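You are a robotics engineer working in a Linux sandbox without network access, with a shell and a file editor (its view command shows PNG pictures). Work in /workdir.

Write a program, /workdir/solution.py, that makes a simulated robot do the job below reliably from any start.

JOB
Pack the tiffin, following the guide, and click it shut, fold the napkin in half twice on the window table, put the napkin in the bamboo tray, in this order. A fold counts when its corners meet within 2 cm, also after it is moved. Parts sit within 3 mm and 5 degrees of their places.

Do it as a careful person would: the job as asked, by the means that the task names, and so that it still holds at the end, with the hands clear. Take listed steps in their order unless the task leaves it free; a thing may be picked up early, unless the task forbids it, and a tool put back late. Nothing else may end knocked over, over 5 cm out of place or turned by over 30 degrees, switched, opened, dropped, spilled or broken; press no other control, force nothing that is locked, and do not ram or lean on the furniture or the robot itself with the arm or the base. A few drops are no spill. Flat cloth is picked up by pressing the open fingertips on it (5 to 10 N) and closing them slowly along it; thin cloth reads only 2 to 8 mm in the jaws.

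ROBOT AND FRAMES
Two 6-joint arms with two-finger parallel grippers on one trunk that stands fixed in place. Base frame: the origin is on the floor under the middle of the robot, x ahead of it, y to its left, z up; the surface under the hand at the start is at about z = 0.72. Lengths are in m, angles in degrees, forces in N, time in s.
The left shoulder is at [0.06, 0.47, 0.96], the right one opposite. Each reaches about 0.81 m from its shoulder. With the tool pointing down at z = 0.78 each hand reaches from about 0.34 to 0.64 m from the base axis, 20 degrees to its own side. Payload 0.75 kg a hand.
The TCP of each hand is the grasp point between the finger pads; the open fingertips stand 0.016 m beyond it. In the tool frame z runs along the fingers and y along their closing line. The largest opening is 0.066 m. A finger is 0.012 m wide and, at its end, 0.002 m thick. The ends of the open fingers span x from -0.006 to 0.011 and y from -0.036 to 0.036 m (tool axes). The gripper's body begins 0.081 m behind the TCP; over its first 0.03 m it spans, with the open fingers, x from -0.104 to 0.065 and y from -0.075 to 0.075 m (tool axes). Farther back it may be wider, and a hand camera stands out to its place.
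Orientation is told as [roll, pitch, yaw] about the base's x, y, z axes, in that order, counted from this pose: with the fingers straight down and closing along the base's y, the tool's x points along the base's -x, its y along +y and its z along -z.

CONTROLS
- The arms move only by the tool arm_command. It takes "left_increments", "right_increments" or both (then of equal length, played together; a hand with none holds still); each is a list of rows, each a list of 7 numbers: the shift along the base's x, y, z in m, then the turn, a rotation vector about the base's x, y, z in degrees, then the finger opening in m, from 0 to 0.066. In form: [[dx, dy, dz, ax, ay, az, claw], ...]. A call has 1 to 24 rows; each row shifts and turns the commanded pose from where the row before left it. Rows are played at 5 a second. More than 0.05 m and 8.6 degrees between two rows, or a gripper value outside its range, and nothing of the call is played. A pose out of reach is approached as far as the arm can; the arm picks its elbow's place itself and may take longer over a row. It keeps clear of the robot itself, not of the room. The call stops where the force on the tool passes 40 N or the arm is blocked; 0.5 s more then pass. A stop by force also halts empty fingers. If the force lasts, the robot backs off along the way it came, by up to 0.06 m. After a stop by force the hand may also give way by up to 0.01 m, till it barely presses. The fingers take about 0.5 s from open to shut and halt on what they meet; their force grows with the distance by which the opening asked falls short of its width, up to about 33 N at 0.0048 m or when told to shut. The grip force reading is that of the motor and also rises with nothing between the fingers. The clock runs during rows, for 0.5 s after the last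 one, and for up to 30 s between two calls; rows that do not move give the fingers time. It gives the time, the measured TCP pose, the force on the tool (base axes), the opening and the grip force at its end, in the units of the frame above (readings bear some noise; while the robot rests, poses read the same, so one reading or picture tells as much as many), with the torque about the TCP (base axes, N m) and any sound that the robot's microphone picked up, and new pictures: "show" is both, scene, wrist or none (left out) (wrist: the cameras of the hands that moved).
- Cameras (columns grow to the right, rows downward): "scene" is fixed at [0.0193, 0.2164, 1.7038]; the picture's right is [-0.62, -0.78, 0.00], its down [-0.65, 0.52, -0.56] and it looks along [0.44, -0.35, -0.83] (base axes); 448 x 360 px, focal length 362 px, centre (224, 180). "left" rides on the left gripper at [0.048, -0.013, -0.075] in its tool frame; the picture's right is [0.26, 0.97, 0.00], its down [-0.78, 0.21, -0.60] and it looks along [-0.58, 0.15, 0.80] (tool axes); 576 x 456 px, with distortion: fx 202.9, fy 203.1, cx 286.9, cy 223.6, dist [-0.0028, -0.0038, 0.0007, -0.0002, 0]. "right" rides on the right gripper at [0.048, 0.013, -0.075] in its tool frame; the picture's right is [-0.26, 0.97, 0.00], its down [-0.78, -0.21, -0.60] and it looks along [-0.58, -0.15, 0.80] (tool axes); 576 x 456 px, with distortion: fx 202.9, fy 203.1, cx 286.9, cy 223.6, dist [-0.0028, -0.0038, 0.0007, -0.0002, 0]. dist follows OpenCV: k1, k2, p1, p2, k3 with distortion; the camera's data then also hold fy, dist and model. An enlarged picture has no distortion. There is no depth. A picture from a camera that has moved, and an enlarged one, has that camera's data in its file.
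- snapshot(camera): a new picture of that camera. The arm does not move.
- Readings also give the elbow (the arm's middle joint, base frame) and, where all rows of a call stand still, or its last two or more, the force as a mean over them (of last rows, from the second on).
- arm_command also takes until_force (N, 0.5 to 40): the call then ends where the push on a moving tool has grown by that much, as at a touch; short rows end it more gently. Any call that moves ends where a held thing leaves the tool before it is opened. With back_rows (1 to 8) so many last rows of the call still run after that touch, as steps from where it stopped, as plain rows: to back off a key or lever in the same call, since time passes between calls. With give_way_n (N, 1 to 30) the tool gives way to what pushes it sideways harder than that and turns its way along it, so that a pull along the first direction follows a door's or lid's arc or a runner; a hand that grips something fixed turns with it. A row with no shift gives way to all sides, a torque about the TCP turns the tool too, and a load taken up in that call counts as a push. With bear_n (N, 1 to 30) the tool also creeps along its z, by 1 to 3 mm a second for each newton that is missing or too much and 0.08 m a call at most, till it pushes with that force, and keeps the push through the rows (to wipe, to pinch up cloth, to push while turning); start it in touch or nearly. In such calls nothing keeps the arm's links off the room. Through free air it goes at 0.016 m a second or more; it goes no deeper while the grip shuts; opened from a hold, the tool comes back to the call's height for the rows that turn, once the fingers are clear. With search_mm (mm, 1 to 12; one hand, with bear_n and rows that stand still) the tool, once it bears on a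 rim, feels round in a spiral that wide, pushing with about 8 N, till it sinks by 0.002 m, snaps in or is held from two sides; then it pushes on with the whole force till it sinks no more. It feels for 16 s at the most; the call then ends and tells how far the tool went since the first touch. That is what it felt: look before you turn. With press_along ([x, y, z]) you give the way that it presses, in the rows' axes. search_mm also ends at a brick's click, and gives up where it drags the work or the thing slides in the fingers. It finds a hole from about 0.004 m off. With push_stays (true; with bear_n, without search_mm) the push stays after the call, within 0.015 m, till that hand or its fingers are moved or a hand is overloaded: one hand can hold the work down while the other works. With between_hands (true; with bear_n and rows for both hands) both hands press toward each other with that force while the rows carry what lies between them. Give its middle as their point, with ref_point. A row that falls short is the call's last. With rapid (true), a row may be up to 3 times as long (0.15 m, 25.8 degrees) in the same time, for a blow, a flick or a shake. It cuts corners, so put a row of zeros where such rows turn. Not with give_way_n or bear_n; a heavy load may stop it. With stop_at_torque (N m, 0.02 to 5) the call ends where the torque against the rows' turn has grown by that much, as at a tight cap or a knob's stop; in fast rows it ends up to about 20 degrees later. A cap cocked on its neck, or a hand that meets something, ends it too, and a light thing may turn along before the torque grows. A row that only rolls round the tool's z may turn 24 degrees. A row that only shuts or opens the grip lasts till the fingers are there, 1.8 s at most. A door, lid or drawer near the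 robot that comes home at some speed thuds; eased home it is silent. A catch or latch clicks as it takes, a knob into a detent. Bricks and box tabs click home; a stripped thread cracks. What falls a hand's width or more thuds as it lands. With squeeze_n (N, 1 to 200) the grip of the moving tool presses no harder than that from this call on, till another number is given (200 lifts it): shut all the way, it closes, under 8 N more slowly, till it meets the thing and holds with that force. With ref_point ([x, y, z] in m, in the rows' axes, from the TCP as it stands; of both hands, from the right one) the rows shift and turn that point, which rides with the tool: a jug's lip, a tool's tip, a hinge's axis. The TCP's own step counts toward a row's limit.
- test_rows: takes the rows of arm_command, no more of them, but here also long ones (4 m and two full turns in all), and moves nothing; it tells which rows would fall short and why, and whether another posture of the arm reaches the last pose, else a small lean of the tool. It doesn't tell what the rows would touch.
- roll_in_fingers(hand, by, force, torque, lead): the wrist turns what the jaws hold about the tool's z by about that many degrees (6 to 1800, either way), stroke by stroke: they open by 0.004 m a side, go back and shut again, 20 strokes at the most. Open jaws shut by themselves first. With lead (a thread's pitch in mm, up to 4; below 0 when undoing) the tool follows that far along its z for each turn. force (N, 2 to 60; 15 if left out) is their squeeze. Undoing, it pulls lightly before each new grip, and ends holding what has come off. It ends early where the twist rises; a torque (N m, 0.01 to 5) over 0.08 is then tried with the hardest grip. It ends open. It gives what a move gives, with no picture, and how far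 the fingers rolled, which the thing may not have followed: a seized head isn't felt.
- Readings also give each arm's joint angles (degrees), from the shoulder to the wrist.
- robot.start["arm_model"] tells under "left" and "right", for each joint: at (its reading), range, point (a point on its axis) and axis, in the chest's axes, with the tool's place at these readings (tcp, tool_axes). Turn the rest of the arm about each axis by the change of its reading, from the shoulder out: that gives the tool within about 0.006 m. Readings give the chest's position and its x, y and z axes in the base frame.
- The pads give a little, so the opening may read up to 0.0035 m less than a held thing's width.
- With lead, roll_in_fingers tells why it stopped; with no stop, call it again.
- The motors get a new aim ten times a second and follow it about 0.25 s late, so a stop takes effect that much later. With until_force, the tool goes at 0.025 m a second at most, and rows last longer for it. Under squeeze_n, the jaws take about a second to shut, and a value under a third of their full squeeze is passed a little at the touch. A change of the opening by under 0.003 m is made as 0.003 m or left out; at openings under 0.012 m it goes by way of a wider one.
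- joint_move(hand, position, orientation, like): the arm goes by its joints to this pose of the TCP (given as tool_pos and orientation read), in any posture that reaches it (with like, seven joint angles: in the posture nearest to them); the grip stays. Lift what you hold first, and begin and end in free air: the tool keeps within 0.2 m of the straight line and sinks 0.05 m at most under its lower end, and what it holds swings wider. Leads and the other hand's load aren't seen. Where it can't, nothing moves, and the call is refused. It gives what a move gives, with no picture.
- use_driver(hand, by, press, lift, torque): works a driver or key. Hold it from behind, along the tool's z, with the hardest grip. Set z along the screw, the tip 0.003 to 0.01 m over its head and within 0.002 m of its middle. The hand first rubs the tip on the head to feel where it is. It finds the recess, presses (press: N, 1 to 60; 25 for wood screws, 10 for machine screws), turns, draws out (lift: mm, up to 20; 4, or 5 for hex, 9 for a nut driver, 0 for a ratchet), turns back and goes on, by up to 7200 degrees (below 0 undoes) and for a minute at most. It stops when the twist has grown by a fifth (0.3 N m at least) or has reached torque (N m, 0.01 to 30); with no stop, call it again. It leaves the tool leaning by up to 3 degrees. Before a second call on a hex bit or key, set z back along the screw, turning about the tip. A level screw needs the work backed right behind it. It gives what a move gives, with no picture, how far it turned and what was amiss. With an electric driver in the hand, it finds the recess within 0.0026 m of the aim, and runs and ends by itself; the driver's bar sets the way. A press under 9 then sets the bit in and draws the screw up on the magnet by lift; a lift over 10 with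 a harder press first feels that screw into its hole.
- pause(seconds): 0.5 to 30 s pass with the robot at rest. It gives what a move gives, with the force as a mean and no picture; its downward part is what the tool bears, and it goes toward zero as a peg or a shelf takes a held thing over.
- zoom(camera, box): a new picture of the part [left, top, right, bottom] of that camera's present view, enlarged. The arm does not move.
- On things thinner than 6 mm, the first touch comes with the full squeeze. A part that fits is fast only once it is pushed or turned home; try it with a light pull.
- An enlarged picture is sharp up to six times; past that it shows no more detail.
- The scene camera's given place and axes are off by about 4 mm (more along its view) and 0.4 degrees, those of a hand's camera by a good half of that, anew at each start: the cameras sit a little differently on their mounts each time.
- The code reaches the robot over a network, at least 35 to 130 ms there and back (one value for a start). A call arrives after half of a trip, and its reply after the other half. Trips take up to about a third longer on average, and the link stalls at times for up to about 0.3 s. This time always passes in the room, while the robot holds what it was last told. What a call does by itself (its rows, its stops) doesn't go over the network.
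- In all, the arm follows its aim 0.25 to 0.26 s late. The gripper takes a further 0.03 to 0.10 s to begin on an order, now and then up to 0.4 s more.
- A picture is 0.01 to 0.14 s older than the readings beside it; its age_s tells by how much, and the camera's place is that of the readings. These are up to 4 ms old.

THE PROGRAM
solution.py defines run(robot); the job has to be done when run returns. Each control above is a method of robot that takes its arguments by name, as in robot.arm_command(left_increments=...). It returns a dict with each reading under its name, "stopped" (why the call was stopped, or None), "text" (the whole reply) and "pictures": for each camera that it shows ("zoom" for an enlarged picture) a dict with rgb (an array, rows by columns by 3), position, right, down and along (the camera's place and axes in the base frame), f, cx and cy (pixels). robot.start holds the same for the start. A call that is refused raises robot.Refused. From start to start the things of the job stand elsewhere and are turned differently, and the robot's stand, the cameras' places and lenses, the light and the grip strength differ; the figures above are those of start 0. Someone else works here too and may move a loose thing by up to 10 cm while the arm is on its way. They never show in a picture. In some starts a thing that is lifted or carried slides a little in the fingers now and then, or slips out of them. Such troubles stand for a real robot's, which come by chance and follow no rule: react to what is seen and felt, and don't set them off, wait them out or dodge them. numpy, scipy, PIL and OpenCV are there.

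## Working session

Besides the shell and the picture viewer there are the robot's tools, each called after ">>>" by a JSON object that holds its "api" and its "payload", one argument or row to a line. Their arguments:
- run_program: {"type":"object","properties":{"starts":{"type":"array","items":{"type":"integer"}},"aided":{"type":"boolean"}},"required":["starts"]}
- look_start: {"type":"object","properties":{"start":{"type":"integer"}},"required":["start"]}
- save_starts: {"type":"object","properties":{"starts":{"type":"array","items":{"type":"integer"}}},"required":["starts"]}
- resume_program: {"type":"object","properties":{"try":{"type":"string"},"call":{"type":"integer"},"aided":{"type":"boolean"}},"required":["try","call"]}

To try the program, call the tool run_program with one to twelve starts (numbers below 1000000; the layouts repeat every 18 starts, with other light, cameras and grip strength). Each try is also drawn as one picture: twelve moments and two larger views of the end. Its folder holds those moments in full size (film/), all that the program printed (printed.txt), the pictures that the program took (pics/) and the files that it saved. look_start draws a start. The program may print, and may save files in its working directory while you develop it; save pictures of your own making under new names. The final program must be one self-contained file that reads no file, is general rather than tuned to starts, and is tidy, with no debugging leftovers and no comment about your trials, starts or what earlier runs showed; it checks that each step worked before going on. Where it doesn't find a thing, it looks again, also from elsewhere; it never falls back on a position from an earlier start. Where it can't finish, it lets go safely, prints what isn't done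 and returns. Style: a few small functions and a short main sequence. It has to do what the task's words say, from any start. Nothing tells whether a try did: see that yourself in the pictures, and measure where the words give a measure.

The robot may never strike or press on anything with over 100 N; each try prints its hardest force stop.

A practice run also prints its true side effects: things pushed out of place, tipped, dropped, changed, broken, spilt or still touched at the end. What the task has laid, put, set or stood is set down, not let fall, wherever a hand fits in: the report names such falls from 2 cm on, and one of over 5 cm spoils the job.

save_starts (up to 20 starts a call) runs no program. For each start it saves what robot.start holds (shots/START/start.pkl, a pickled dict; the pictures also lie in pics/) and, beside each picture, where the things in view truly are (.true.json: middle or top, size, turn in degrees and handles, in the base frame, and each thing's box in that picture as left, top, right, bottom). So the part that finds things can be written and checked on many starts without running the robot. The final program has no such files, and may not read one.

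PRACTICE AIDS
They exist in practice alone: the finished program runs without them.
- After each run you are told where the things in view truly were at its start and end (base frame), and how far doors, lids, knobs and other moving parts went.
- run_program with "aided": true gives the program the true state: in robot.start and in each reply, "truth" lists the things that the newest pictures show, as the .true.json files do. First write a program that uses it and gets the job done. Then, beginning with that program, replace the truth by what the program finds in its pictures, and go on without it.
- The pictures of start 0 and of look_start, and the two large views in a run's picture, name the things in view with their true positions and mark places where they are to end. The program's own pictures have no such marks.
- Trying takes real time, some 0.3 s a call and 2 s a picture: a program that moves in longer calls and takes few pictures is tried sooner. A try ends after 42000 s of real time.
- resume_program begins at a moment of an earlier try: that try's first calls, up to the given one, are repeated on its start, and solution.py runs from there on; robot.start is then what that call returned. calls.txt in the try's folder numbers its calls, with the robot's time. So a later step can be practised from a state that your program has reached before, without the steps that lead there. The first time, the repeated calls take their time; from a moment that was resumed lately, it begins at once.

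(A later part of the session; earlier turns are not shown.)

```bash
cd /workdir && python3 - <<'E'
import glob
f=glob.glob('src/20_arm*')[0]; s=open(f).read()
s=s.replace("for bend, lean in product((0.7, 0.55, 0.35), np.arange(0, 1.0, 0.04)):","for lean in np.arange(0, 1.0, 0.04):").replace("q[2] > bend:","q[2] > 0.7:")
open(f,'w').write(s)
f=glob.glob('src/70_napkin*')[0]; s=open(f).read()
s=s.replace('''def hem_poses(left, right, tip, way, lean):''','''def stretching(arm, tip, rot):
    """This pose, or the nearest one that an outstretched arm reaches: leant a little, or else higher."""
    for rise, lean in product(np.arange(0, 0.06, 0.004), (0, 0.05, 0.1, 0.15)):
        pose = tip_pose(tip + rise * UP, leaning(lean, bearing(tip - arm.shoulder)) @ rot)
        q = arm.posture(*pose, margin=0.05)
        if q is not None and q[2] > 0.7:
            return pose
    return arm.reaching(tip, rot)


def hem_poses(left, right, tip, way, lean):''')
s=s.replace("right: right.reaching(tip - (SPAN + 0.01)","right: stretching(right, tip - (SPAN + 0.01)")
s=s.replace("max(near + 0.02, 0.295), 0.125, 0]","max(near + 0.02, 0.295), 0.108, 0]")
open(f,'w').write(s)
E
cat t_common.py t_h.py t55.py > t.py; ./build.sh t.py; python3 an53.py | head -5; DRY=1 python3 dry.py 10 | grep -v near! | cut -c1-220
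```

```text
(0.46, 0.182) -50 0.725 [0.79 0.51] l43 low 81 0.699 [0.84 0.58] l36 low 64 0.687 [0.96 0.44] l37 low 29
(0.48, 0.195) -45 0.736 [0.82 0.37] l48 low 70 0.713 [0.76 0.57] l39 low 58 0.704 [0.84 0.48] l40 low 22
(0.491, 0.213) -36 0.741 [0.84 0.31] l52 low 63 0.723 [0.75 0.52] l44 low 51 0.719 [0.76 0.56] l45 low 48
(0.505, 0.205) -36 0.740 [0.84 0.31] l52 low 63 0.723 [0.74 0.54] l44 low 51 0.720 [0.74 0.58] l45 low 52
(0.51, 0.225) -30 0.751 None l34 low 101 0.737 None l36 low 64 0.737 None l37 low 29
survey [410,100,720] [400,70,720]
survey [428,16,720] [417,10,720]
face l [399,303,722] q[ -7  57 114  83  75 -80] l74 r [309,-330,951] q[ 29 -10 120   0  71  57] l0 
back l [406,148,740] q[ 40  36 101   9  31  63] l13 r [461,-62,826] q[ 44  49  54   4  72 -47] l5 
far l [378,223,791] q[33 39 85  9 78 57] l23 r [311,198,811] q[ 74  64  37 -22  45  64] l39 
far l [404,243,790] q[29 41 82  8 80 54] l23 r [333,211,795] q[ 72  64  46 -37  26  80] l50 
far l [406,208,758] q[33 50 72  7 83 59] l25 r [335,177,763] q[ 70  65  43 -18  38  60] l36 
set l [419,181,727] q[35 61 56  7 90 62] l27 r [348,149,731] q[ 67  62  57 -18  25  61] l37 
up l [437,146,756] q[36 63 45  9 95 63] l24 r [363,117,764] q[ 64  53  69 -16  21  57] l38 
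folded l [446,165,808] q[38 36 83  0 60 64] l1 r [358,38,826] q[ 61  34  93 -12  16  51] l38 
survey [351,201,720] [365,195,720]
face l [385,303,721] q[ -7  56 116  84  75 -83] l74 r [310,-329,952] q[ 29 -10 119   0  71  57] l0 
passed l [401,0,940] q[ 44  27  83  43  47 -70] l43 r [401,-8,933] q[42 26 90 53 43 98] l47 
passed l [401,0,940] q[ 44  27  83  43  47 -70] l43 r [401,-3,924] q[42 27 89 54 42 97] l47 
laid l [311,330,950] q[ 29 -10 119   0  71  57] l0 r [338,-239,743] q[ 53  46  90 -24  78  65] l39 
stowed l [311,330,950] q[ 29 -10 119   0  71  57] l0 r [339,-200,874] q[ 55  36  79 -22  98  58] l39 
TROUBLE the napkin does not lie folded in the tray
dry ok 356.8000000000002 219
```

>>> {"api": "run_program", "payload": {
  "starts": [58,60,61,62,48,49,50,63,64,65],
  "aided": true
}}

```text
start 58: the program ran to its end; ended at 431 s after 267 calls; force stops 0; side effects: none; picture: runs/163_start58/film.png
truly, at the start (base frame, m): yellow rice tin middle [0.528, -0.429, 0.752], turned -90.0 degrees; roti roll middle [0.309, -0.409, 0.739], turned 97.0 degrees; roti roll middle [0.431, -0.532, 0.739], turned -172.0 degrees; roti roll middle [0.412, -0.43, 0.739], turned 0.0 degrees; laddoo sweet middle [0.498, -0.22, 0.747], turned -90.0 degrees; laddoo sweet middle [0.498, -0.295, 0.747], turned -90.0 degrees; laddoo sweet middle [0.593, -0.217, 0.747], turned 163.0 degrees; laddoo sweet middle [0.593, -0.297, 0.747], turned -177.0 degrees; red tiffin tin middle [0.333, -0.567, 0.752], turned -90.0 degrees; green tiffin tin middle [0.419, -0.693, 0.755], turned -90.0 degrees; tiffin lid middle [0.518, -0.579, 0.744], turned -90.0 degrees; napkin middle [0.361, 0.124, 0.72], its own corners [[0.215, 0.247, 0.721], [0.236, -0.013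, 0.721], [0.498, 0.005, 0.721], [0.477, 0.264, 0.722]], 100% lying open; window table top [0.605, -0.45, 0.72], turned -90.0 degrees; tray top [0.364, -0.257, 0.733], turned -90.0 degrees; bamboo tray middle [0.364, -0.257, 0.739], turned -90.0 degrees; blue board middle [0.433, -0.455, 0.724], turned -90.0 degrees
truly, at the end (base frame, m): yellow rice tin middle [0.528, -0.429, 0.752], turned -90.0 degrees; roti roll middle [0.309, -0.409, 0.739], turned 97.0 degrees; roti roll middle [0.431, -0.532, 0.739], turned -172.0 degrees; roti roll middle [0.412, -0.43, 0.739], turned 0.0 degrees; laddoo sweet middle [0.498, -0.22, 0.747], turned -90.0 degrees; laddoo sweet middle [0.498, -0.295, 0.747], turned -90.0 degrees; laddoo sweet middle [0.593, -0.217, 0.747], turned 163.0 degrees; laddoo sweet middle [0.593, -0.297, 0.747], turned -177.0 degrees; red tiffin tin middle [0.333, -0.567, 0.752], turned -90.0 degrees; green tiffin tin middle [0.419, -0.693, 0.755], turned -90.0 degrees; tiffin lid middle [0.518, -0.579, 0.744], turned -90.0 degrees; napkin middle [0.364, -0.253, 0.737], its own corners [[0.317, -0.191, 0.736], [0.306, -0.196, 0.734], [0.304, -0.183, 0.734], [0.301, -0.192, 0.736]], 29% lying open; window table top [0.605, -0.45, 0.72], turned -90.0 degrees; tray top [0.364, -0.257, 0.733], turned -90.0 degrees; bamboo tray middle [0.364, -0.257, 0.739], turned -90.0 degrees; blue board middle [0.433, -0.455, 0.724], turned -90.0 degrees
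near 0.217 box [366,126] 4 [252,255] l-2r-2 w 2.0 2.0 <l+2,32,n0> <r-2,30,n0> hang [-1,0] 
  F1 [[7,20],[9,4]]
box [135,261] table 301 0.5 16 slid [-8,7] face 1.4 [15,8] back [[15,14],[10,0]] end -4 w2.0 far [452,135] -59 d106 far [453,134] -60 d81 far [453,134] -60 d49 moved [0,1] b13 set [[-15,-18,17],[-11,5,11]] up [[-2,-11,3],[-2,6,3]] 
  F2 [[3,-11,2],[-2,6,2]] MAX 18
box [368,148] 128 [135,140] table 301 0.0 13 slid [1,-2] face 2.6 M17 before M16 passed 3.1 M16 tray [-2,-6] 0.88 laid M19 TRAY [[-2,-12,2],[-2,4,2]] MAX 16 [0,4,-2] 0.29 t=422
in tray [139,133] [1,-5]

start 60: the program ran to its end; ended at 428 s after 291 calls; force stops 0; side effects: none; picture: runs/163_start60/film.png
truly, at the start (base frame, m): yellow rice tin middle [0.53, -0.465, 0.752], turned -90.0 degrees; roti roll middle [0.302, -0.484, 0.739], turned -146.0 degrees; roti roll middle [0.354, -0.465, 0.739], turned 0.0 degrees; roti roll middle [0.414, -0.465, 0.739], turned 0.0 degrees; laddoo sweet middle [0.501, -0.255, 0.747], turned -90.0 degrees; laddoo sweet middle [0.501, -0.33, 0.747], turned -90.0 degrees; laddoo sweet middle [0.569, -0.255, 0.747], turned -90.0 degrees; laddoo sweet middle [0.569, -0.33, 0.747], turned -90.0 degrees; red tiffin tin middle [0.335, -0.602, 0.752], turned -90.0 degrees; green tiffin tin middle [0.42, -0.728, 0.755], turned -90.0 degrees; tiffin lid middle [0.52, -0.615, 0.744], turned -90.0 degrees; napkin middle [0.429, 0.079, 0.72], its own corners [[0.319, 0.235, 0.721], [0.274, -0.021, 0.721], [0.532, -0.07, 0.721], [0.577, 0.186, 0.722]], 100% lying open; tray top [0.367, -0.292, 0.733], turned -90.0 degrees; bamboo tray middle [0.367, -0.292, 0.739], turned -90.0 degrees; blue board middle [0.435, -0.49, 0.724], turned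 -90.0 degrees
truly, at the end (base frame, m): yellow rice tin middle [0.53, -0.465, 0.752], turned -90.0 degrees; roti roll middle [0.302, -0.484, 0.739], turned -146.0 degrees; roti roll middle [0.354, -0.465, 0.739], turned 0.0 degrees; roti roll middle [0.414, -0.465, 0.739], turned 0.0 degrees; laddoo sweet middle [0.501, -0.255, 0.747], turned -90.0 degrees; laddoo sweet middle [0.501, -0.33, 0.747], turned -90.0 degrees; laddoo sweet middle [0.569, -0.255, 0.747], turned -90.0 degrees; laddoo sweet middle [0.569, -0.33, 0.747], turned -90.0 degrees; red tiffin tin middle [0.335, -0.602, 0.752], turned -90.0 degrees; green tiffin tin middle [0.42, -0.728, 0.755], turned -90.0 degrees; tiffin lid middle [0.52, -0.615, 0.744], turned -90.0 degrees; napkin middle [0.371, -0.285, 0.737], its own corners [[0.309, -0.224, 0.736], [0.315, -0.22, 0.734], [0.317, -0.217, 0.734], [0.314, -0.219, 0.736]], 27% lying open; tray top [0.367, -0.292, 0.733], turned -90.0 degrees; bamboo tray middle [0.367, -0.292, 0.739], turned -90.0 degrees; blue board middle [0.435, -0.49, 0.724], turned -90.0 degrees
near 0.217 box [432,81] -10 [255,258] l-5r+1 l+3 w 1.8 1.8 <l-0,35,n9> <r-0,34,n0> hang [-2,-5] 
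  F1 [[0,-3],[-2,3]]
box [132,260] table 300 0.0 27 slid [-9,3] face 2.1 [15,16] back [[-2,-3],[1,3]] end 3 w2.1 far [460,157] -53 d96 far [459,158] -51 d80 far [459,158] -51 d49 moved [3,-6] b17 set [[-23,12,15],[-20,7,20]] up [[-7,9,0],[-1,7,0]] 
  F2 [[-6,9,0],[-1,6,0]] MAX 12
box [379,162] 128 [128,134] table 300 0.0 21 slid [-4,1] face 2.7 M14 before M13 passed 3.0 M12 tray [-1,-6] 0.85 laid M12 TRAY [[-6,7,2],[-1,2,2]] MAX 11 [4,7,-2] 0.27 t=419
in tray [131,130] [-4,-7]

start 61: the program ran to its end; ended at 443 s after 271 calls; force stops 0; side effects: none; picture: runs/163_start61/film.png
truly, at the start (base frame, m): yellow rice tin middle [0.525, -0.463, 0.752], turned -90.0 degrees; roti roll middle [0.289, -0.462, 0.739], turned 0.0 degrees; roti roll middle [0.339, -0.478, 0.739], turned -157.0 degrees; roti roll middle [0.409, -0.463, 0.739], turned 0.0 degrees; laddoo sweet middle [0.497, -0.253, 0.747], turned -90.0 degrees; laddoo sweet middle [0.497, -0.328, 0.747], turned -90.0 degrees; laddoo sweet middle [0.565, -0.253, 0.747], turned -90.0 degrees; laddoo sweet middle [0.565, -0.328, 0.747], turned -90.0 degrees; red tiffin tin middle [0.329, -0.599, 0.752], turned -90.0 degrees; green tiffin tin middle [0.413, -0.726, 0.755], turned -90.0 degrees; tiffin lid middle [0.514, -0.613, 0.744], turned -90.0 degrees; napkin middle [0.403, 0.103, 0.72], its own corners [[0.306, 0.267, 0.721], [0.24, 0.015, 0.721], [0.494, -0.054, 0.721], [0.559, 0.198, 0.722]], 100% lying open; window table top [0.605, -0.45, 0.72], turned -90.0 degrees; tray top [0.363, -0.289, 0.733], turned -90.0 degrees; blue board middle [0.43, -0.488, 0.724], turned -90.0 degrees; bamboo tray middle [0.363, -0.289, 0.739], turned -90.0 degrees
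truly, at the end (base frame, m): yellow rice tin middle [0.525, -0.463, 0.752], turned -90.0 degrees; roti roll middle [0.289, -0.462, 0.739], turned 0.0 degrees; roti roll middle [0.339, -0.478, 0.739], turned -157.0 degrees; roti roll middle [0.409, -0.463, 0.739], turned 0.0 degrees; laddoo sweet middle [0.497, -0.253, 0.747], turned -90.0 degrees; laddoo sweet middle [0.497, -0.328, 0.747], turned -90.0 degrees; laddoo sweet middle [0.565, -0.253, 0.747], turned -90.0 degrees; laddoo sweet middle [0.565, -0.328, 0.747], turned -90.0 degrees; red tiffin tin middle [0.329, -0.599, 0.752], turned -90.0 degrees; green tiffin tin middle [0.413, -0.726, 0.755], turned -90.0 degrees; tiffin lid middle [0.514, -0.613, 0.744], turned -90.0 degrees; napkin middle [0.366, -0.279, 0.737], its own corners [[0.302, -0.219, 0.735], [0.311, -0.215, 0.734], [0.31, -0.215, 0.735], [0.306, -0.216, 0.736]], 27% lying open; window table top [0.605, -0.45, 0.72], turned -90.0 degrees; tray top [0.363, -0.289, 0.733], turned -90.0 degrees; bamboo tray middle [0.363, -0.289, 0.739], turned -90.0 degrees; blue board middle [0.43, -0.488, 0.724], turned -90.0 degrees
near 0.218 box [413,104] -14 [262,257] l-2r+0 w 1.9 1.9 <l+0,34,n0> <r-0,34,n0> hang [-2,-8] 
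  F1 [[0,-4],[-2,3]]
box [132,259] table 300 0.5 18 slid [-9,3] face 1.9 [15,17] back [[-3,-3],[-1,3]] end 0 w2.4 far [499,142] -52 d133 far [485,152] -52 d66 far [485,152] -52 d48 moved [2,-8] b10 set [[-23,11,18],[-22,8,21]] up [[-4,9,0],[-2,7,0]] 
  F2 [[-4,9,0],[-2,8,0]] MAX 11
box [405,162] 126 [131,138] table 300 0.5 13 slid [-6,2] face 2.9 M13 before M15 passed 2.9 M14 tray [1,-3] 0.96 laid M12 TRAY [[-4,8,1],[-1,4,2]] MAX 10 [3,10,-2] 0.27 t=434
in tray [132,129] [-5,-9]

start 62: the program ran to its end; ended at 425 s after 273 calls; force stops 0; side effects: none; picture: runs/163_start62/film.png
truly, at the start (base frame, m): yellow rice tin middle [0.53, -0.465, 0.752], turned -90.0 degrees; roti roll middle [0.286, -0.484, 0.739], turned 3.0 degrees; roti roll middle [0.354, -0.465, 0.739], turned 0.0 degrees; roti roll middle [0.414, -0.465, 0.739], turned 0.0 degrees; laddoo sweet middle [0.456, -0.22, 0.747], turned -20.0 degrees; laddoo sweet middle [0.501, -0.33, 0.747], turned -90.0 degrees; laddoo sweet middle [0.566, -0.212, 0.747], turned 37.0 degrees; laddoo sweet middle [0.534, -0.274, 0.747], turned 173.0 degrees; red tiffin tin middle [0.335, -0.602, 0.752], turned -90.0 degrees; green tiffin tin middle [0.42, -0.728, 0.755], turned -90.0 degrees; tiffin lid middle [0.52, -0.615, 0.744], turned -90.0 degrees; napkin middle [0.398, 0.098, 0.72], its own corners [[0.26, 0.229, 0.721], [0.266, -0.031, 0.721], [0.529, -0.029, 0.721], [0.523, 0.231, 0.722]], 100% lying open; tray top [0.314, -0.304, 0.733], turned -88.0 degrees; bamboo tray middle [0.314, -0.304, 0.739], turned -88.0 degrees; blue board middle [0.435, -0.49, 0.724], turned -90.0 degrees
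truly, at the end (base frame, m): yellow rice tin middle [0.53, -0.465, 0.752], turned -90.0 degrees; roti roll middle [0.286, -0.484, 0.739], turned 3.0 degrees; roti roll middle [0.354, -0.465, 0.739], turned 0.0 degrees; roti roll middle [0.414, -0.465, 0.739], turned 0.0 degrees; laddoo sweet middle [0.456, -0.22, 0.747], turned -20.0 degrees; laddoo sweet middle [0.501, -0.33, 0.747], turned -90.0 degrees; laddoo sweet middle [0.566, -0.212, 0.747], turned 37.0 degrees; laddoo sweet middle [0.534, -0.274, 0.747], turned 172.0 degrees; red tiffin tin middle [0.335, -0.602, 0.752], turned -90.0 degrees; green tiffin tin middle [0.42, -0.728, 0.755], turned -90.0 degrees; tiffin lid middle [0.52, -0.615, 0.744], turned -90.0 degrees; napkin middle [0.317, -0.301, 0.738], its own corners [[0.251, -0.242, 0.735], [0.255, -0.243, 0.734], [0.256, -0.24, 0.734], [0.256, -0.24, 0.736]], 26% lying open; tray top [0.314, -0.304, 0.733], turned -88.0 degrees; bamboo tray middle [0.314, -0.304, 0.739], turned -88.0 degrees; blue board middle [0.435, -0.49, 0.724], turned -90.0 degrees
near 0.216 box [410,96] 1 [258,259] l-1r+1 w 3.0 2.1 <l-2,34,n5> <r+0,34,n0> hang [-2,-5] 
  F1 [[2,-2],[-1,1]]
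box [131,260] table 297 0.0 12 slid [-6,2] face 2.1 [17,17] back [[-1,-2],[0,2]] end 1 w2.1 far [469,158] -47 d106 far [468,158] -46 d79 far [468,159] -46 d49 moved [6,1] b17 set [[-16,3,21],[-13,0,22]] up [[1,2,1],[4,-1,1]] 
  F2 [[7,5,1],[5,0,0]] MAX 11
box [399,121] 151 [124,137] table 297 0.0 12 slid [0,0] face 3.3 M12 before M10 passed 3.0 M9 tray [1,-5] 0.91 laid M11 TRAY [[0,5,1],[1,-1,2]] MAX 5 [3,3,-1] 0.26 t=416
in tray [132,127] [-5,-3]

start 48: the program ran to its end; ended at 434 s after 273 calls; force stops 0; side effects: none; picture: runs/163_start48/film.png
truly, at the start (base frame, m): yellow rice tin middle [0.53, -0.465, 0.752], turned -90.0 degrees; roti roll middle [0.294, -0.465, 0.739], turned 0.0 degrees; roti roll middle [0.354, -0.465, 0.739], turned 0.0 degrees; roti roll middle [0.414, -0.465, 0.739], turned 0.0 degrees; laddoo sweet middle [0.501, -0.255, 0.747], turned -90.0 degrees; laddoo sweet middle [0.501, -0.33, 0.747], turned -90.0 degrees; laddoo sweet middle [0.587, -0.304, 0.747], turned -101.0 degrees; red tiffin tin middle [0.335, -0.602, 0.752], turned -90.0 degrees; green tiffin tin middle [0.42, -0.728, 0.755], turned -90.0 degrees; tiffin lid middle [0.52, -0.615, 0.744], turned -90.0 degrees; napkin middle [0.392, 0.16, 0.72], its own corners [[0.261, 0.299, 0.721], [0.253, 0.039, 0.721], [0.516, 0.027, 0.721], [0.524, 0.287, 0.722]], 100% lying open; window table top [0.605, -0.45, 0.72], turned -90.0 degrees; tray top [0.367, -0.292, 0.733], turned -90.0 degrees; bamboo tray middle [0.367, -0.292, 0.739], turned -90.0 degrees; blue board middle [0.435, -0.49, 0.724], turned -90.0 degrees
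truly, at the end (base frame, m): yellow rice tin middle [0.53, -0.465, 0.752], turned -90.0 degrees; roti roll middle [0.294, -0.465, 0.739], turned 0.0 degrees; roti roll middle [0.354, -0.465, 0.739], turned 0.0 degrees; roti roll middle [0.414, -0.465, 0.739], turned 0.0 degrees; laddoo sweet middle [0.501, -0.255, 0.747], turned -90.0 degrees; laddoo sweet middle [0.501, -0.33, 0.747], turned -90.0 degrees; laddoo sweet middle [0.558, -0.212, 0.747], turned 65.0 degrees; laddoo sweet middle [0.587, -0.304, 0.747], turned -101.0 degrees; red tiffin tin middle [0.335, -0.602, 0.752], turned -90.0 degrees; green tiffin tin middle [0.42, -0.728, 0.755], turned -90.0 degrees; tiffin lid middle [0.52, -0.615, 0.744], turned -90.0 degrees; napkin middle [0.37, -0.289, 0.737], its own corners [[0.309, -0.223, 0.734], [0.321, -0.22, 0.734], [0.323, -0.222, 0.735], [0.317, -0.219, 0.736]], 27% lying open; window table top [0.605, -0.45, 0.72], turned -90.0 degrees; tray top [0.367, -0.292, 0.733], turned -90.0 degrees; bamboo tray middle [0.367, -0.292, 0.739], turned -90.0 degrees; blue board middle [0.435, -0.49, 0.724], turned -90.0 degrees
near 0.226 box [403,160] -2 [260,256] hov [[9,3]] l-2r+0 w 2.0 1.8 <l-0,35,n0> <r-1,34,n0> hang [-1,-8] 
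  F1 [[1,-4],[0,2]]
box [132,259] table 301 0.5 15 slid [-10,0] face 2.0 [16,17] back [[-3,-4],[0,2]] end 6 w2.8 far [450,151] -54 d96 far [449,151] -53 d80 far [450,151] -53 d49 moved [3,-4] b17 set [[-20,13,20],[-17,11,19]] up [[0,14,0],[1,9,0]] 
  F2 [[0,14,-1],[0,9,-1]] MAX 14
box [371,156] 132 [128,137] table 301 0.5 13 slid [2,3] face 2.8 M18 before M18 passed 3.2 M19 tray [0,-3] 0.91 laid M24 TRAY [[-2,13,0],[2,5,2]] MAX 14 [3,3,-2] 0.27 t=424
in tray [132,127] [-5,-2]

start 49: the program ran to its end; ended at 490 s after 329 calls; force stops 0; side effects: none; picture: runs/163_start49/film.png
truly, at the start (base frame, m): yellow rice tin middle [0.53, -0.465, 0.752], turned -90.0 degrees; roti roll middle [0.294, -0.465, 0.739], turned 0.0 degrees; roti roll middle [0.354, -0.465, 0.739], turned 0.0 degrees; roti roll middle [0.398, -0.461, 0.739], turned -180.0 degrees; laddoo sweet middle [0.577, -0.2, 0.747], turned -72.0 degrees; laddoo sweet middle [0.501, -0.33, 0.747], turned -90.0 degrees; laddoo sweet middle [0.569, -0.255, 0.747], turned -90.0 degrees; laddoo sweet middle [0.566, -0.317, 0.747], turned 123.0 degrees; red tiffin tin middle [0.335, -0.602, 0.752], turned -90.0 degrees; green tiffin tin middle [0.42, -0.728, 0.755], turned -90.0 degrees; tiffin lid middle [0.52, -0.615, 0.744], turned -90.0 degrees; napkin middle [0.478, 0.127, 0.72], its own corners [[0.337, 0.256, 0.721], [0.347, -0.004, 0.721], [0.609, 0.002, 0.721], [0.6, 0.262, 0.722]], 100% lying open; tray top [0.367, -0.292, 0.733], turned -90.0 degrees; blue board middle [0.435, -0.49, 0.724], turned -90.0 degrees; bamboo tray middle [0.367, -0.292, 0.739], turned -90.0 degrees
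truly, at the end (base frame, m): yellow rice tin middle [0.53, -0.465, 0.752], turned -90.0 degrees; roti roll middle [0.294, -0.465, 0.739], turned 0.0 degrees; roti roll middle [0.354, -0.465, 0.739], turned 0.0 degrees; roti roll middle [0.398, -0.461, 0.739], turned -180.0 degrees; laddoo sweet middle [0.577, -0.2, 0.747], turned -72.0 degrees; laddoo sweet middle [0.501, -0.33, 0.747], turned -90.0 degrees; laddoo sweet middle [0.569, -0.255, 0.747], turned -90.0 degrees; laddoo sweet middle [0.566, -0.317, 0.747], turned 123.0 degrees; red tiffin tin middle [0.335, -0.602, 0.752], turned -90.0 degrees; green tiffin tin middle [0.42, -0.728, 0.755], turned -90.0 degrees; tiffin lid middle [0.52, -0.615, 0.744], turned -90.0 degrees; napkin middle [0.357, -0.285, 0.737], its own corners [[0.3, -0.227, 0.737], [0.316, -0.237, 0.733], [0.3, -0.214, 0.734], [0.294, -0.219, 0.734]], 29% lying open; tray top [0.367, -0.292, 0.733], turned -90.0 degrees; bamboo tray middle [0.367, -0.292, 0.739], turned -90.0 degrees; blue board middle [0.435, -0.49, 0.724], turned -90.0 degrees
near 0.210 box [479,125] 1 [263,256] box [385,77] 0 [255,258] l-3r-1 w 3.4 1.9 <l-1,35,n0> <r-1,34,n0> hang [-3,-7] 
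  F1 [[3,3],[1,3]]
box [133,262] table 296 0.0 11 slid [-6,-2] face 1.9 [15,13] back [[3,2],[2,2]] end 11 w1.9 far [476,152] -53 d111 far [481,144] -59 d91 far [481,144] -59 d51 moved [4,-9] b9 set [[-20,5,19],[-20,6,18]] up [[0,-1,3],[1,7,2]] 
  F2 [[-2,1,3],[1,6,2]] MAX 12
box [402,164] 119 [134,136] table 296 0.0 9 slid [-5,-4] slid [3,1] face 3.8 M31 before M30 passed 2.7 M29 tray [-1,-5] 0.85 laid M27 TRAY [[-2,8,3],[6,14,0]] MAX 28 [-10,7,-2] 0.29 t=481
in tray [136,135] [11,-8]

start 50: the program ran to its end; ended at 475 s after 307 calls; force stops 0; side effects: none; picture: runs/163_start50/film.png
truly, at the start (base frame, m): yellow rice tin middle [0.58, -0.415, 0.752], turned -90.0 degrees; roti roll middle [0.344, -0.415, 0.739], turned 0.0 degrees; roti roll middle [0.401, -0.389, 0.739], turned -38.0 degrees; roti roll middle [0.464, -0.415, 0.739], turned 0.0 degrees; laddoo sweet middle [0.551, -0.205, 0.747], turned -90.0 degrees; laddoo sweet middle [0.551, -0.28, 0.747], turned -90.0 degrees; laddoo sweet middle [0.622, -0.187, 0.747], turned -172.0 degrees; laddoo sweet middle [0.607, -0.252, 0.747], turned 122.0 degrees; red tiffin tin middle [0.385, -0.552, 0.752], turned -90.0 degrees; green tiffin tin middle [0.47, -0.678, 0.755], turned -90.0 degrees; tiffin lid middle [0.57, -0.565, 0.744], turned -90.0 degrees; napkin middle [0.516, 0.141, 0.72], its own corners [[0.357, 0.246, 0.721], [0.407, -0.009, 0.721], [0.666, 0.039, 0.721], [0.615, 0.294, 0.722]], 100% lying open; window table top [0.655, -0.4, 0.72], turned -90.0 degrees; tray top [0.417, -0.242, 0.733], turned -90.0 degrees; bamboo tray middle [0.417, -0.242, 0.739], turned -90.0 degrees; blue board middle [0.485, -0.44, 0.724], turned -90.0 degrees
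truly, at the end (base frame, m): yellow rice tin middle [0.58, -0.415, 0.752], turned -90.0 degrees; roti roll middle [0.344, -0.415, 0.739], turned 0.0 degrees; roti roll middle [0.401, -0.388, 0.739], turned -38.0 degrees; roti roll middle [0.464, -0.415, 0.739], turned 0.0 degrees; laddoo sweet middle [0.551, -0.205, 0.747], turned -90.0 degrees; laddoo sweet middle [0.551, -0.28, 0.747], turned -90.0 degrees; laddoo sweet middle [0.622, -0.187, 0.747], turned -172.0 degrees; laddoo sweet middle [0.607, -0.252, 0.747], turned 122.0 degrees; red tiffin tin middle [0.385, -0.552, 0.752], turned -90.0 degrees; green tiffin tin middle [0.47, -0.678, 0.755], turned -90.0 degrees; tiffin lid middle [0.57, -0.565, 0.744], turned -90.0 degrees; napkin middle [0.412, -0.248, 0.738], its own corners [[0.355, -0.178, 0.734], [0.354, -0.188, 0.734], [0.354, -0.188, 0.735], [0.363, -0.179, 0.734]], 26% lying open; tray top [0.417, -0.242, 0.733], turned -90.0 degrees; bamboo tray middle [0.417, -0.242, 0.739], turned -90.0 degrees; blue board middle [0.485, -0.44, 0.724], turned -90.0 degrees
near 0.270 box [515,141] 11 [261,251] box [424,81] 10 [254,259] l-0r-1 w 2.0 2.1 <l+0,33,n0> <r-0,31,n0> hang [-1,-8] 
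  F1 [[0,-4],[-1,4]]
box [149,456] box [133,267] box [134,268] table 353 1.0 19 slid [-18,4] face 2.0 [18,17] back [[-1,-4],[1,3]] end 2 w2.0 far [467,162] -48 d107 far [470,164] -45 d81 far [468,163] -45 d49 moved [1,9] b17 set [[-10,-1,17],[-7,-7,22]] up [[16,-10,0],[23,-9,-1]] 
  F2 [[23,3,-1],[20,-2,-1]] MAX 24
box [405,120] 160 [122,134] table 353 1.0 18 slid [7,2] face 3.6 M20 before M21 passed 2.9 M22 tray [-2,-5] 0.96 laid M23 TRAY [[10,-1,0],[9,-9,0]] MAX 13 [-5,-6,-1] 0.26 t=465
in tray [131,126] [2,7]

start 63: the program ran to its end; ended at 429 s after 269 calls; force stops 0; side effects: none; picture: runs/163_start63/film.png
truly, at the start (base frame, m): yellow rice tin middle [0.588, -0.419, 0.752], turned 166.0 degrees; roti roll middle [0.339, -0.383, 0.739], turned 4.0 degrees; roti roll middle [0.42, -0.393, 0.739], turned -10.0 degrees; roti roll middle [0.466, -0.408, 0.739], turned 0.0 degrees; laddoo sweet middle [0.704, -0.14, 0.736], turned 84.0 degrees; laddoo sweet middle [0.553, -0.273, 0.747], turned -90.0 degrees; laddoo sweet middle [0.622, -0.199, 0.747], turned -90.0 degrees; laddoo sweet middle [0.64, -0.269, 0.747], turned -55.0 degrees; red tiffin tin middle [0.385, -0.544, 0.752], turned -90.0 degrees; green tiffin tin middle [0.47, -0.671, 0.755], turned -90.0 degrees; tiffin lid middle [0.57, -0.559, 0.744], turned -90.0 degrees; napkin middle [0.445, 0.154, 0.72], its own corners [[0.348, 0.318, 0.721], [0.282, 0.067, 0.721], [0.536, -0.003, 0.721], [0.601, 0.249, 0.722]], 100% lying open; window table top [0.655, -0.4, 0.72], turned -90.0 degrees; tray top [0.419, -0.235, 0.733], turned -90.0 degrees; blue board middle [0.486, -0.433, 0.724], turned -90.0 degrees; bamboo tray middle [0.419, -0.235, 0.739], turned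 -90.0 degrees
truly, at the end (base frame, m): yellow rice tin middle [0.588, -0.419, 0.752], turned 166.0 degrees; roti roll middle [0.339, -0.383, 0.739], turned 4.0 degrees; roti roll middle [0.42, -0.393, 0.739], turned -10.0 degrees; roti roll middle [0.466, -0.408, 0.739], turned 0.0 degrees; laddoo sweet middle [0.704, -0.14, 0.736], turned 84.0 degrees; laddoo sweet middle [0.553, -0.273, 0.747], turned -90.0 degrees; laddoo sweet middle [0.622, -0.199, 0.747], turned -90.0 degrees; laddoo sweet middle [0.64, -0.269, 0.747], turned -55.0 degrees; red tiffin tin middle [0.385, -0.544, 0.752], turned -90.0 degrees; green tiffin tin middle [0.47, -0.671, 0.755], turned -90.0 degrees; tiffin lid middle [0.57, -0.559, 0.744], turned -90.0 degrees; napkin middle [0.421, -0.228, 0.739], its own corners [[0.361, -0.169, 0.735], [0.367, -0.161, 0.734], [0.366, -0.16, 0.735], [0.369, -0.165, 0.736]], 26% lying open; window table top [0.655, -0.4, 0.72], turned -90.0 degrees; tray top [0.419, -0.235, 0.733], turned -90.0 degrees; bamboo tray middle [0.419, -0.235, 0.739], turned -90.0 degrees; blue board middle [0.486, -0.433, 0.724], turned -90.0 degrees
near 0.274 box [448,158] -15 [260,259] l-1r+0 w 2.1 1.9 <l+0,33,n0> <r-1,34,n0> hang [-2,-9] 
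  F1 [[0,-5],[-1,3]]
box [131,267] table 353 0.5 11 slid [-6,3] face 1.9 [17,18] back [[-3,-5],[0,2]] end 0 w1.9 far [478,170] -48 d106 far [479,170] -46 d81 far [478,170] -46 d50 moved [2,-7] b15 set [[-20,8,18],[-19,3,18]] up [[-5,5,0],[-2,-1,1]] 
  F2 [[-5,4,0],[-2,-1,1]] MAX 8
box [397,163] 134 [131,135] table 352 0.5 10 slid [-2,3] face 3.5 M10 before M7 passed 3.0 M8 tray [2,-3] 0.91 laid M10 TRAY [[-9,5,1],[-4,-3,2]] MAX 10 [2,7,0] 0.26 t=420
in tray [132,132] [-6,-8]

start 64: the program ran to its end; ended at 440 s after 301 calls; force stops 0; side effects: none; picture: runs/163_start64/film.png
truly, at the start (base frame, m): yellow rice tin middle [0.535, -0.452, 0.752], turned -88.0 degrees; roti roll middle [0.299, -0.459, 0.739], turned 2.0 degrees; roti roll middle [0.359, -0.457, 0.739], turned 2.0 degrees; roti roll middle [0.406, -0.439, 0.739], turned 9.0 degrees; laddoo sweet middle [0.5, -0.243, 0.747], turned -88.0 degrees; laddoo sweet middle [0.512, -0.302, 0.747], turned 120.0 degrees; laddoo sweet middle [0.584, -0.214, 0.747], turned -130.0 degrees; laddoo sweet middle [0.574, -0.297, 0.747], turned 79.0 degrees; red tiffin tin middle [0.343, -0.595, 0.752], turned -88.0 degrees; green tiffin tin middle [0.432, -0.718, 0.755], turned -88.0 degrees; tiffin lid middle [0.529, -0.603, 0.744], turned -88.0 degrees; napkin middle [0.437, 0.136, 0.72], its own corners [[0.295, 0.264, 0.721], [0.307, 0.004, 0.721], [0.57, 0.013, 0.721], [0.558, 0.272, 0.722]], 100% lying open; tray top [0.367, -0.284, 0.733], turned -88.0 degrees; bamboo tray middle [0.367, -0.284, 0.739], turned -88.0 degrees; blue board middle [0.44, -0.48, 0.724], turned -88.0 degrees
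truly, at the end (base frame, m): yellow rice tin middle [0.535, -0.452, 0.752], turned -88.0 degrees; roti roll middle [0.299, -0.459, 0.739], turned 2.0 degrees; roti roll middle [0.359, -0.457, 0.739], turned 2.0 degrees; roti roll middle [0.406, -0.439, 0.739], turned 9.0 degrees; laddoo sweet middle [0.5, -0.243, 0.747], turned -88.0 degrees; laddoo sweet middle [0.512, -0.302, 0.747], turned 120.0 degrees; laddoo sweet middle [0.584, -0.214, 0.747], turned -130.0 degrees; laddoo sweet middle [0.574, -0.297, 0.747], turned 79.0 degrees; red tiffin tin middle [0.343, -0.595, 0.752], turned -88.0 degrees; green tiffin tin middle [0.432, -0.718, 0.755], turned -88.0 degrees; tiffin lid middle [0.529, -0.603, 0.744], turned -88.0 degrees; napkin middle [0.376, -0.285, 0.737], its own corners [[0.309, -0.228, 0.735], [0.321, -0.22, 0.734], [0.322, -0.219, 0.734], [0.316, -0.223, 0.736]], 27% lying open; tray top [0.367, -0.284, 0.733], turned -88.0 degrees; bamboo tray middle [0.367, -0.284, 0.739], turned -88.0 degrees; blue board middle [0.44, -0.48, 0.724], turned -88.0 degrees
near 0.221 box [444,131] 2 [261,260] l-4r+3 l+5 l-1 w 2.0 2.5 <l-0,32,n0> <r+1,31,n0> hang [-1,-8] 
  F1 [[0,-3],[-3,0]]
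box [131,260] table 295 0.0 17 slid [-11,5] face 2.0 [14,15] back [[-2,-3],[0,0]] end 0 w2.0 far [480,159] -52 d107 far [479,158] -51 d80 far [479,157] -51 d50 moved [4,-6] b13 set [[-20,10,20],[-18,3,21]] up [[-5,10,1],[-3,4,1]] 
  F2 [[-5,10,1],[-3,4,1]] MAX 12
box [402,159] 128 [133,136] table 295 0.0 14 slid [-2,2] face 2.9 M18 before M16 passed 3.1 M16 tray [2,-4] 0.98 laid M15 TRAY [[-8,13,1],[-3,6,2]] MAX 16 [9,-1,-2] 0.27 t=431
in tray [133,132] [-11,1]

start 65: the program ran to its end; ended at 431 s after 276 calls; force stops 0; side effects: none; picture: runs/163_start65/film.png
truly, at the start (base frame, m): yellow rice tin middle [0.526, -0.451, 0.752], turned -93.0 degrees; roti roll middle [0.298, -0.412, 0.739], turned 3.0 degrees; roti roll middle [0.35, -0.441, 0.739], turned -3.0 degrees; roti roll middle [0.411, -0.468, 0.739], turned -149.0 degrees; laddoo sweet middle [0.513, -0.22, 0.747], turned 91.0 degrees; laddoo sweet middle [0.508, -0.284, 0.747], turned -31.0 degrees; laddoo sweet middle [0.577, -0.244, 0.747], turned -93.0 degrees; laddoo sweet middle [0.572, -0.319, 0.747], turned -93.0 degrees; red tiffin tin middle [0.323, -0.577, 0.752], turned -93.0 degrees; green tiffin tin middle [0.401, -0.708, 0.755], turned -93.0 degrees; tiffin lid middle [0.507, -0.601, 0.744], turned -93.0 degrees; napkin middle [0.433, 0.131, 0.72], its own corners [[0.308, 0.275, 0.721], [0.289, 0.016, 0.721], [0.551, -0.006, 0.721], [0.57, 0.253, 0.722]], 100% lying open; window table top [0.605, -0.45, 0.72], turned -90.0 degrees; tray top [0.373, -0.269, 0.733], turned -93.0 degrees; bamboo tray middle [0.373, -0.269, 0.739], turned -93.0 degrees; blue board middle [0.429, -0.471, 0.724], turned -93.0 degrees
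truly, at the end (base frame, m): yellow rice tin middle [0.526, -0.451, 0.752], turned -93.0 degrees; roti roll middle [0.298, -0.412, 0.739], turned 3.0 degrees; roti roll middle [0.35, -0.441, 0.739], turned -3.0 degrees; roti roll middle [0.411, -0.468, 0.739], turned -149.0 degrees; laddoo sweet middle [0.513, -0.22, 0.747], turned 91.0 degrees; laddoo sweet middle [0.508, -0.284, 0.747], turned -31.0 degrees; laddoo sweet middle [0.577, -0.244, 0.747], turned -93.0 degrees; laddoo sweet middle [0.572, -0.319, 0.747], turned -93.0 degrees; red tiffin tin middle [0.323, -0.577, 0.752], turned -93.0 degrees; green tiffin tin middle [0.401, -0.708, 0.755], turned -93.0 degrees; tiffin lid middle [0.507, -0.601, 0.744], turned -93.0 degrees; napkin middle [0.379, -0.26, 0.737], its own corners [[0.313, -0.2, 0.737], [0.317, -0.212, 0.734], [0.313, -0.206, 0.735], [0.312, -0.205, 0.736]], 26% lying open; window table top [0.605, -0.45, 0.72], turned -90.0 degrees; tray top [0.373, -0.269, 0.733], turned -93.0 degrees; bamboo tray middle [0.373, -0.269, 0.739], turned -93.0 degrees; blue board middle [0.429, -0.471, 0.724], turned -93.0 degrees
near 0.212 box [440,128] -5 [261,260] l-2r+1 w 2.0 1.8 <l-1,33,n0> <r-1,31,n0> hang [-1,-6] 
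  F1 [[1,2],[-1,6]]
box [133,262] table 297 0.0 18 slid [-5,3] face 2.0 [14,14] back [[2,1],[2,5]] end 7 w2.1 far [471,155] -49 d106 far [471,155] -48 d79 far [471,155] -48 d48 moved [3,-3] b15 set [[-16,6,22],[-15,5,20]] up [[6,2,1],[4,4,1]] 
  F2 [[20,-1,-1],[4,4,1]] MAX 21
box [403,121] 143 [128,135] table 297 0.0 16 slid [2,2] face 3.5 M18 before M17 passed 2.5 M16 tray [1,-5] 0.92 laid M21 TRAY [[9,3,3],[4,3,2]] MAX 13 [6,9,-2] 0.26 t=423
in tray [132,127] [-8,-8]
```

```bash
cd /workdir; cat > an55.py <<'E'
import re,glob,sys,numpy as np
for f in sorted(sum([glob.glob('runs/%s_start*/printed.txt'%r) for r in sys.argv[1:]],[])):
    t=open(f).read(); m=re.search(r'(-?\d+) d\d+ moved \S+ b\d+ set (\S+) up (\S+)\s+F2 (\S+) MAX (\d+)\s+box (\S+) (\d+) \S+ table \S+ \S+ \S+ (.*?) face (\S+) M(\d+) before M(\d+).*laid M(\d+) TRAY \S+ MAX (\d+)',t)
    if not m: continue
    u,f2=np.array(eval(m[3])),np.array(eval(m[4]))
    print(f[5:8]+f[14:].split('/')[0].rjust(3),m[3],'d',*(f2-u)[:,0],'rot%+d'%(int(m[7])-int(m[1])-180),'F2',m[5],'sl%d'%m[8].count('slid'),'w'+m[9],*m.groups()[9:])
E
python3 an55.py 151 152 153 157 160 162 163
```

```text
152 11 [[-12,13,6],[8,0,0]] d 1 2 rot-5 F2 24 sl2 w2.9 25 26 190 190
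152 14 [[-3,7,1],[-1,4,1]] d -2 0 rot+4 F2 12 sl1 w2.8 15 12 20 11
152 23 [[-5,1,1],[-2,-2,1]] d 1 0 rot+7 F2 6 sl1 w2.8 8 8 16 7
152 26 [[-1,9,0],[2,3,1]] d -1 0 rot+1 F2 10 sl1 w2.8 13 12 10 13
152  3 [[-2,1,3],[1,-3,1]] d -1 -1 rot+0 F2 6 sl2 w3.3 15 12 15 9
152  7 [[1,9,1],[9,4,2]] d 1 -1 rot+5 F2 10 sl1 w3.7 42 35 26 10
153  1 [[7,-4,1],[17,-7,1]] d 2 -1 rot+23 F2 17 sl1 w4.4 16 12 19 9
153 10 [[-6,12,1],[-4,5,1]] d 0 0 rot-6 F2 14 sl1 w3.1 19 18 14 17
153 15 [[6,4,1],[14,2,0]] d 2 -1 rot+4 F2 18 sl1 w2.8 18 15 22 14
153 17 [[2,4,2],[6,2,2]] d 0 -1 rot+13 F2 6 sl1 w3.4 9 6 13 6
153  6 [[-1,4,1],[2,-1,1]] d -1 -1 rot-1 F2 6 sl1 w2.8 11 12 6 9
157 30 [[-7,11,0],[-4,6,1]] d 0 0 rot+1 F2 14 sl1 w2.9 16 12 16 13
157 31 [[-4,11,1],[4,7,2]] d -1 0 rot+4 F2 17 sl1 w2.9 19 18 15 19
157 32 [[13,-7,0],[15,-6,-1]] d 4 4 rot+9 F2 20 sl1 w3.8 20 20 19 15
157 36 [[1,-2,9],[8,-14,1]] d 10 6 rot-4 F2 22 sl2 w2.9 20 20 24 18
157 39 [[5,-4,3],[6,2,2]] d 0 0 rot-2 F2 8 sl2 w4.8 33 31 39 11
157 41 [[-1,0,1],[1,-2,1]] d 1 0 rot+6 F2 4 sl1 w3.0 9 8 24 5
157 44 [[4,4,3],[6,6,2]] d 1 0 rot+2 F2 11 sl1 w3.0 13 12 18 10
160 37 [[-31,-46,1],[-9,2,4]] d 1 1 rot-1 F2 61 sl1 w2.4 54 237 188 199
160 40 [[6,-1,1],[9,-6,0]] d 0 0 rot+3 F2 10 sl1 w2.9 12 10 20 8
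160 42 [[-6,13,2],[2,4,1]] d 2 1 rot-3 F2 14 sl1 w2.6 19 13 10 20
160 43 [[-5,6,1],[-2,3,1]] d 0 0 rot-5 F2 11 sl2 w2.9 12 12 11 10
160 45 [[-4,-11,2],[-3,-24,2]] d -1 0 rot+0 F2 25 sl1 w3.8 25 22 27 21
160 46 [[-9,4,2],[-8,2,1]] d 0 -1 rot+0 F2 11 sl1 w2.9 16 16 18 12
160 51 [[3,3,2],[7,3,1]] d -2 0 rot+22 F2 8 sl1 w4.3 12 9 11 9
160 52 [[-8,-2,1],[-3,-10,1]] d 3 0 rot+4 F2 13 sl2 w2.9 12 13 14 12
162 53 [[-3,9,0],[-1,8,0]] d 0 0 rot-1 F2 9 sl1 w3.8 12 9 20 9
162 54 [[-11,8,0],[-4,2,1]] d 1 0 rot+7 F2 14 sl1 w2.7 16 20 14 13
162 55 [[-1,3,2],[9,3,2]] d 6 -1 rot+8 F2 12 sl1 w2.8 13 11 20 16
162 56 [[-6,11,0],[-2,5,1]] d 1 -1 rot+5 F2 12 sl1 w2.7 16 17 15 15
162 57 [[1,3,2],[6,-2,2]] d -1 -1 rot+25 F2 8 sl1 w2.6 11 10 11 7
162 59 [[-11,9,0],[-7,6,0]] d -1 -1 rot+11 F2 15 sl1 w2.8 17 19 16 17
162 60 [[15,-5,7],[25,-10,-1]] d 2 3 rot+9 F2 30 sl1 w3.3 32 29 28 30
162 62 [[12,-2,0],[24,-4,-1]] d 9 1 rot+5 F2 26 sl1 w4.2 27 25 27 24
163 48 [[0,14,0],[1,9,0]] d 0 -1 rot+5 F2 14 sl1 w2.8 18 18 24 14
163 49 [[0,-1,3],[1,7,2]] d -2 0 rot-2 F2 12 sl2 w3.8 31 30 27 28
163 50 [[16,-10,0],[23,-9,-1]] d 7 -3 rot+25 F2 24 sl1 w3.6 20 21 23 13
163 58 [[-2,-11,3],[-2,6,3]] d 5 0 rot+8 F2 18 sl1 w2.6 17 16 19 16
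163 60 [[-7,9,0],[-1,7,0]] d 1 0 rot-1 F2 12 sl1 w2.7 14 13 12 11
163 61 [[-4,9,0],[-2,7,0]] d 0 0 rot-2 F2 11 sl1 w2.9 13 15 12 10
163 62 [[1,2,1],[4,-1,1]] d 6 1 rot+17 F2 11 sl1 w3.3 12 10 11 5
163 63 [[-5,5,0],[-2,-1,1]] d 0 0 rot+0 F2 8 sl1 w3.5 10 7 10 10
163 64 [[-5,10,1],[-3,4,1]] d 0 0 rot-1 F2 12 sl1 w2.9 18 16 15 16
163 65 [[6,2,1],[4,4,1]] d 14 0 rot+11 F2 21 sl1 w3.5 18 17 21 13
```

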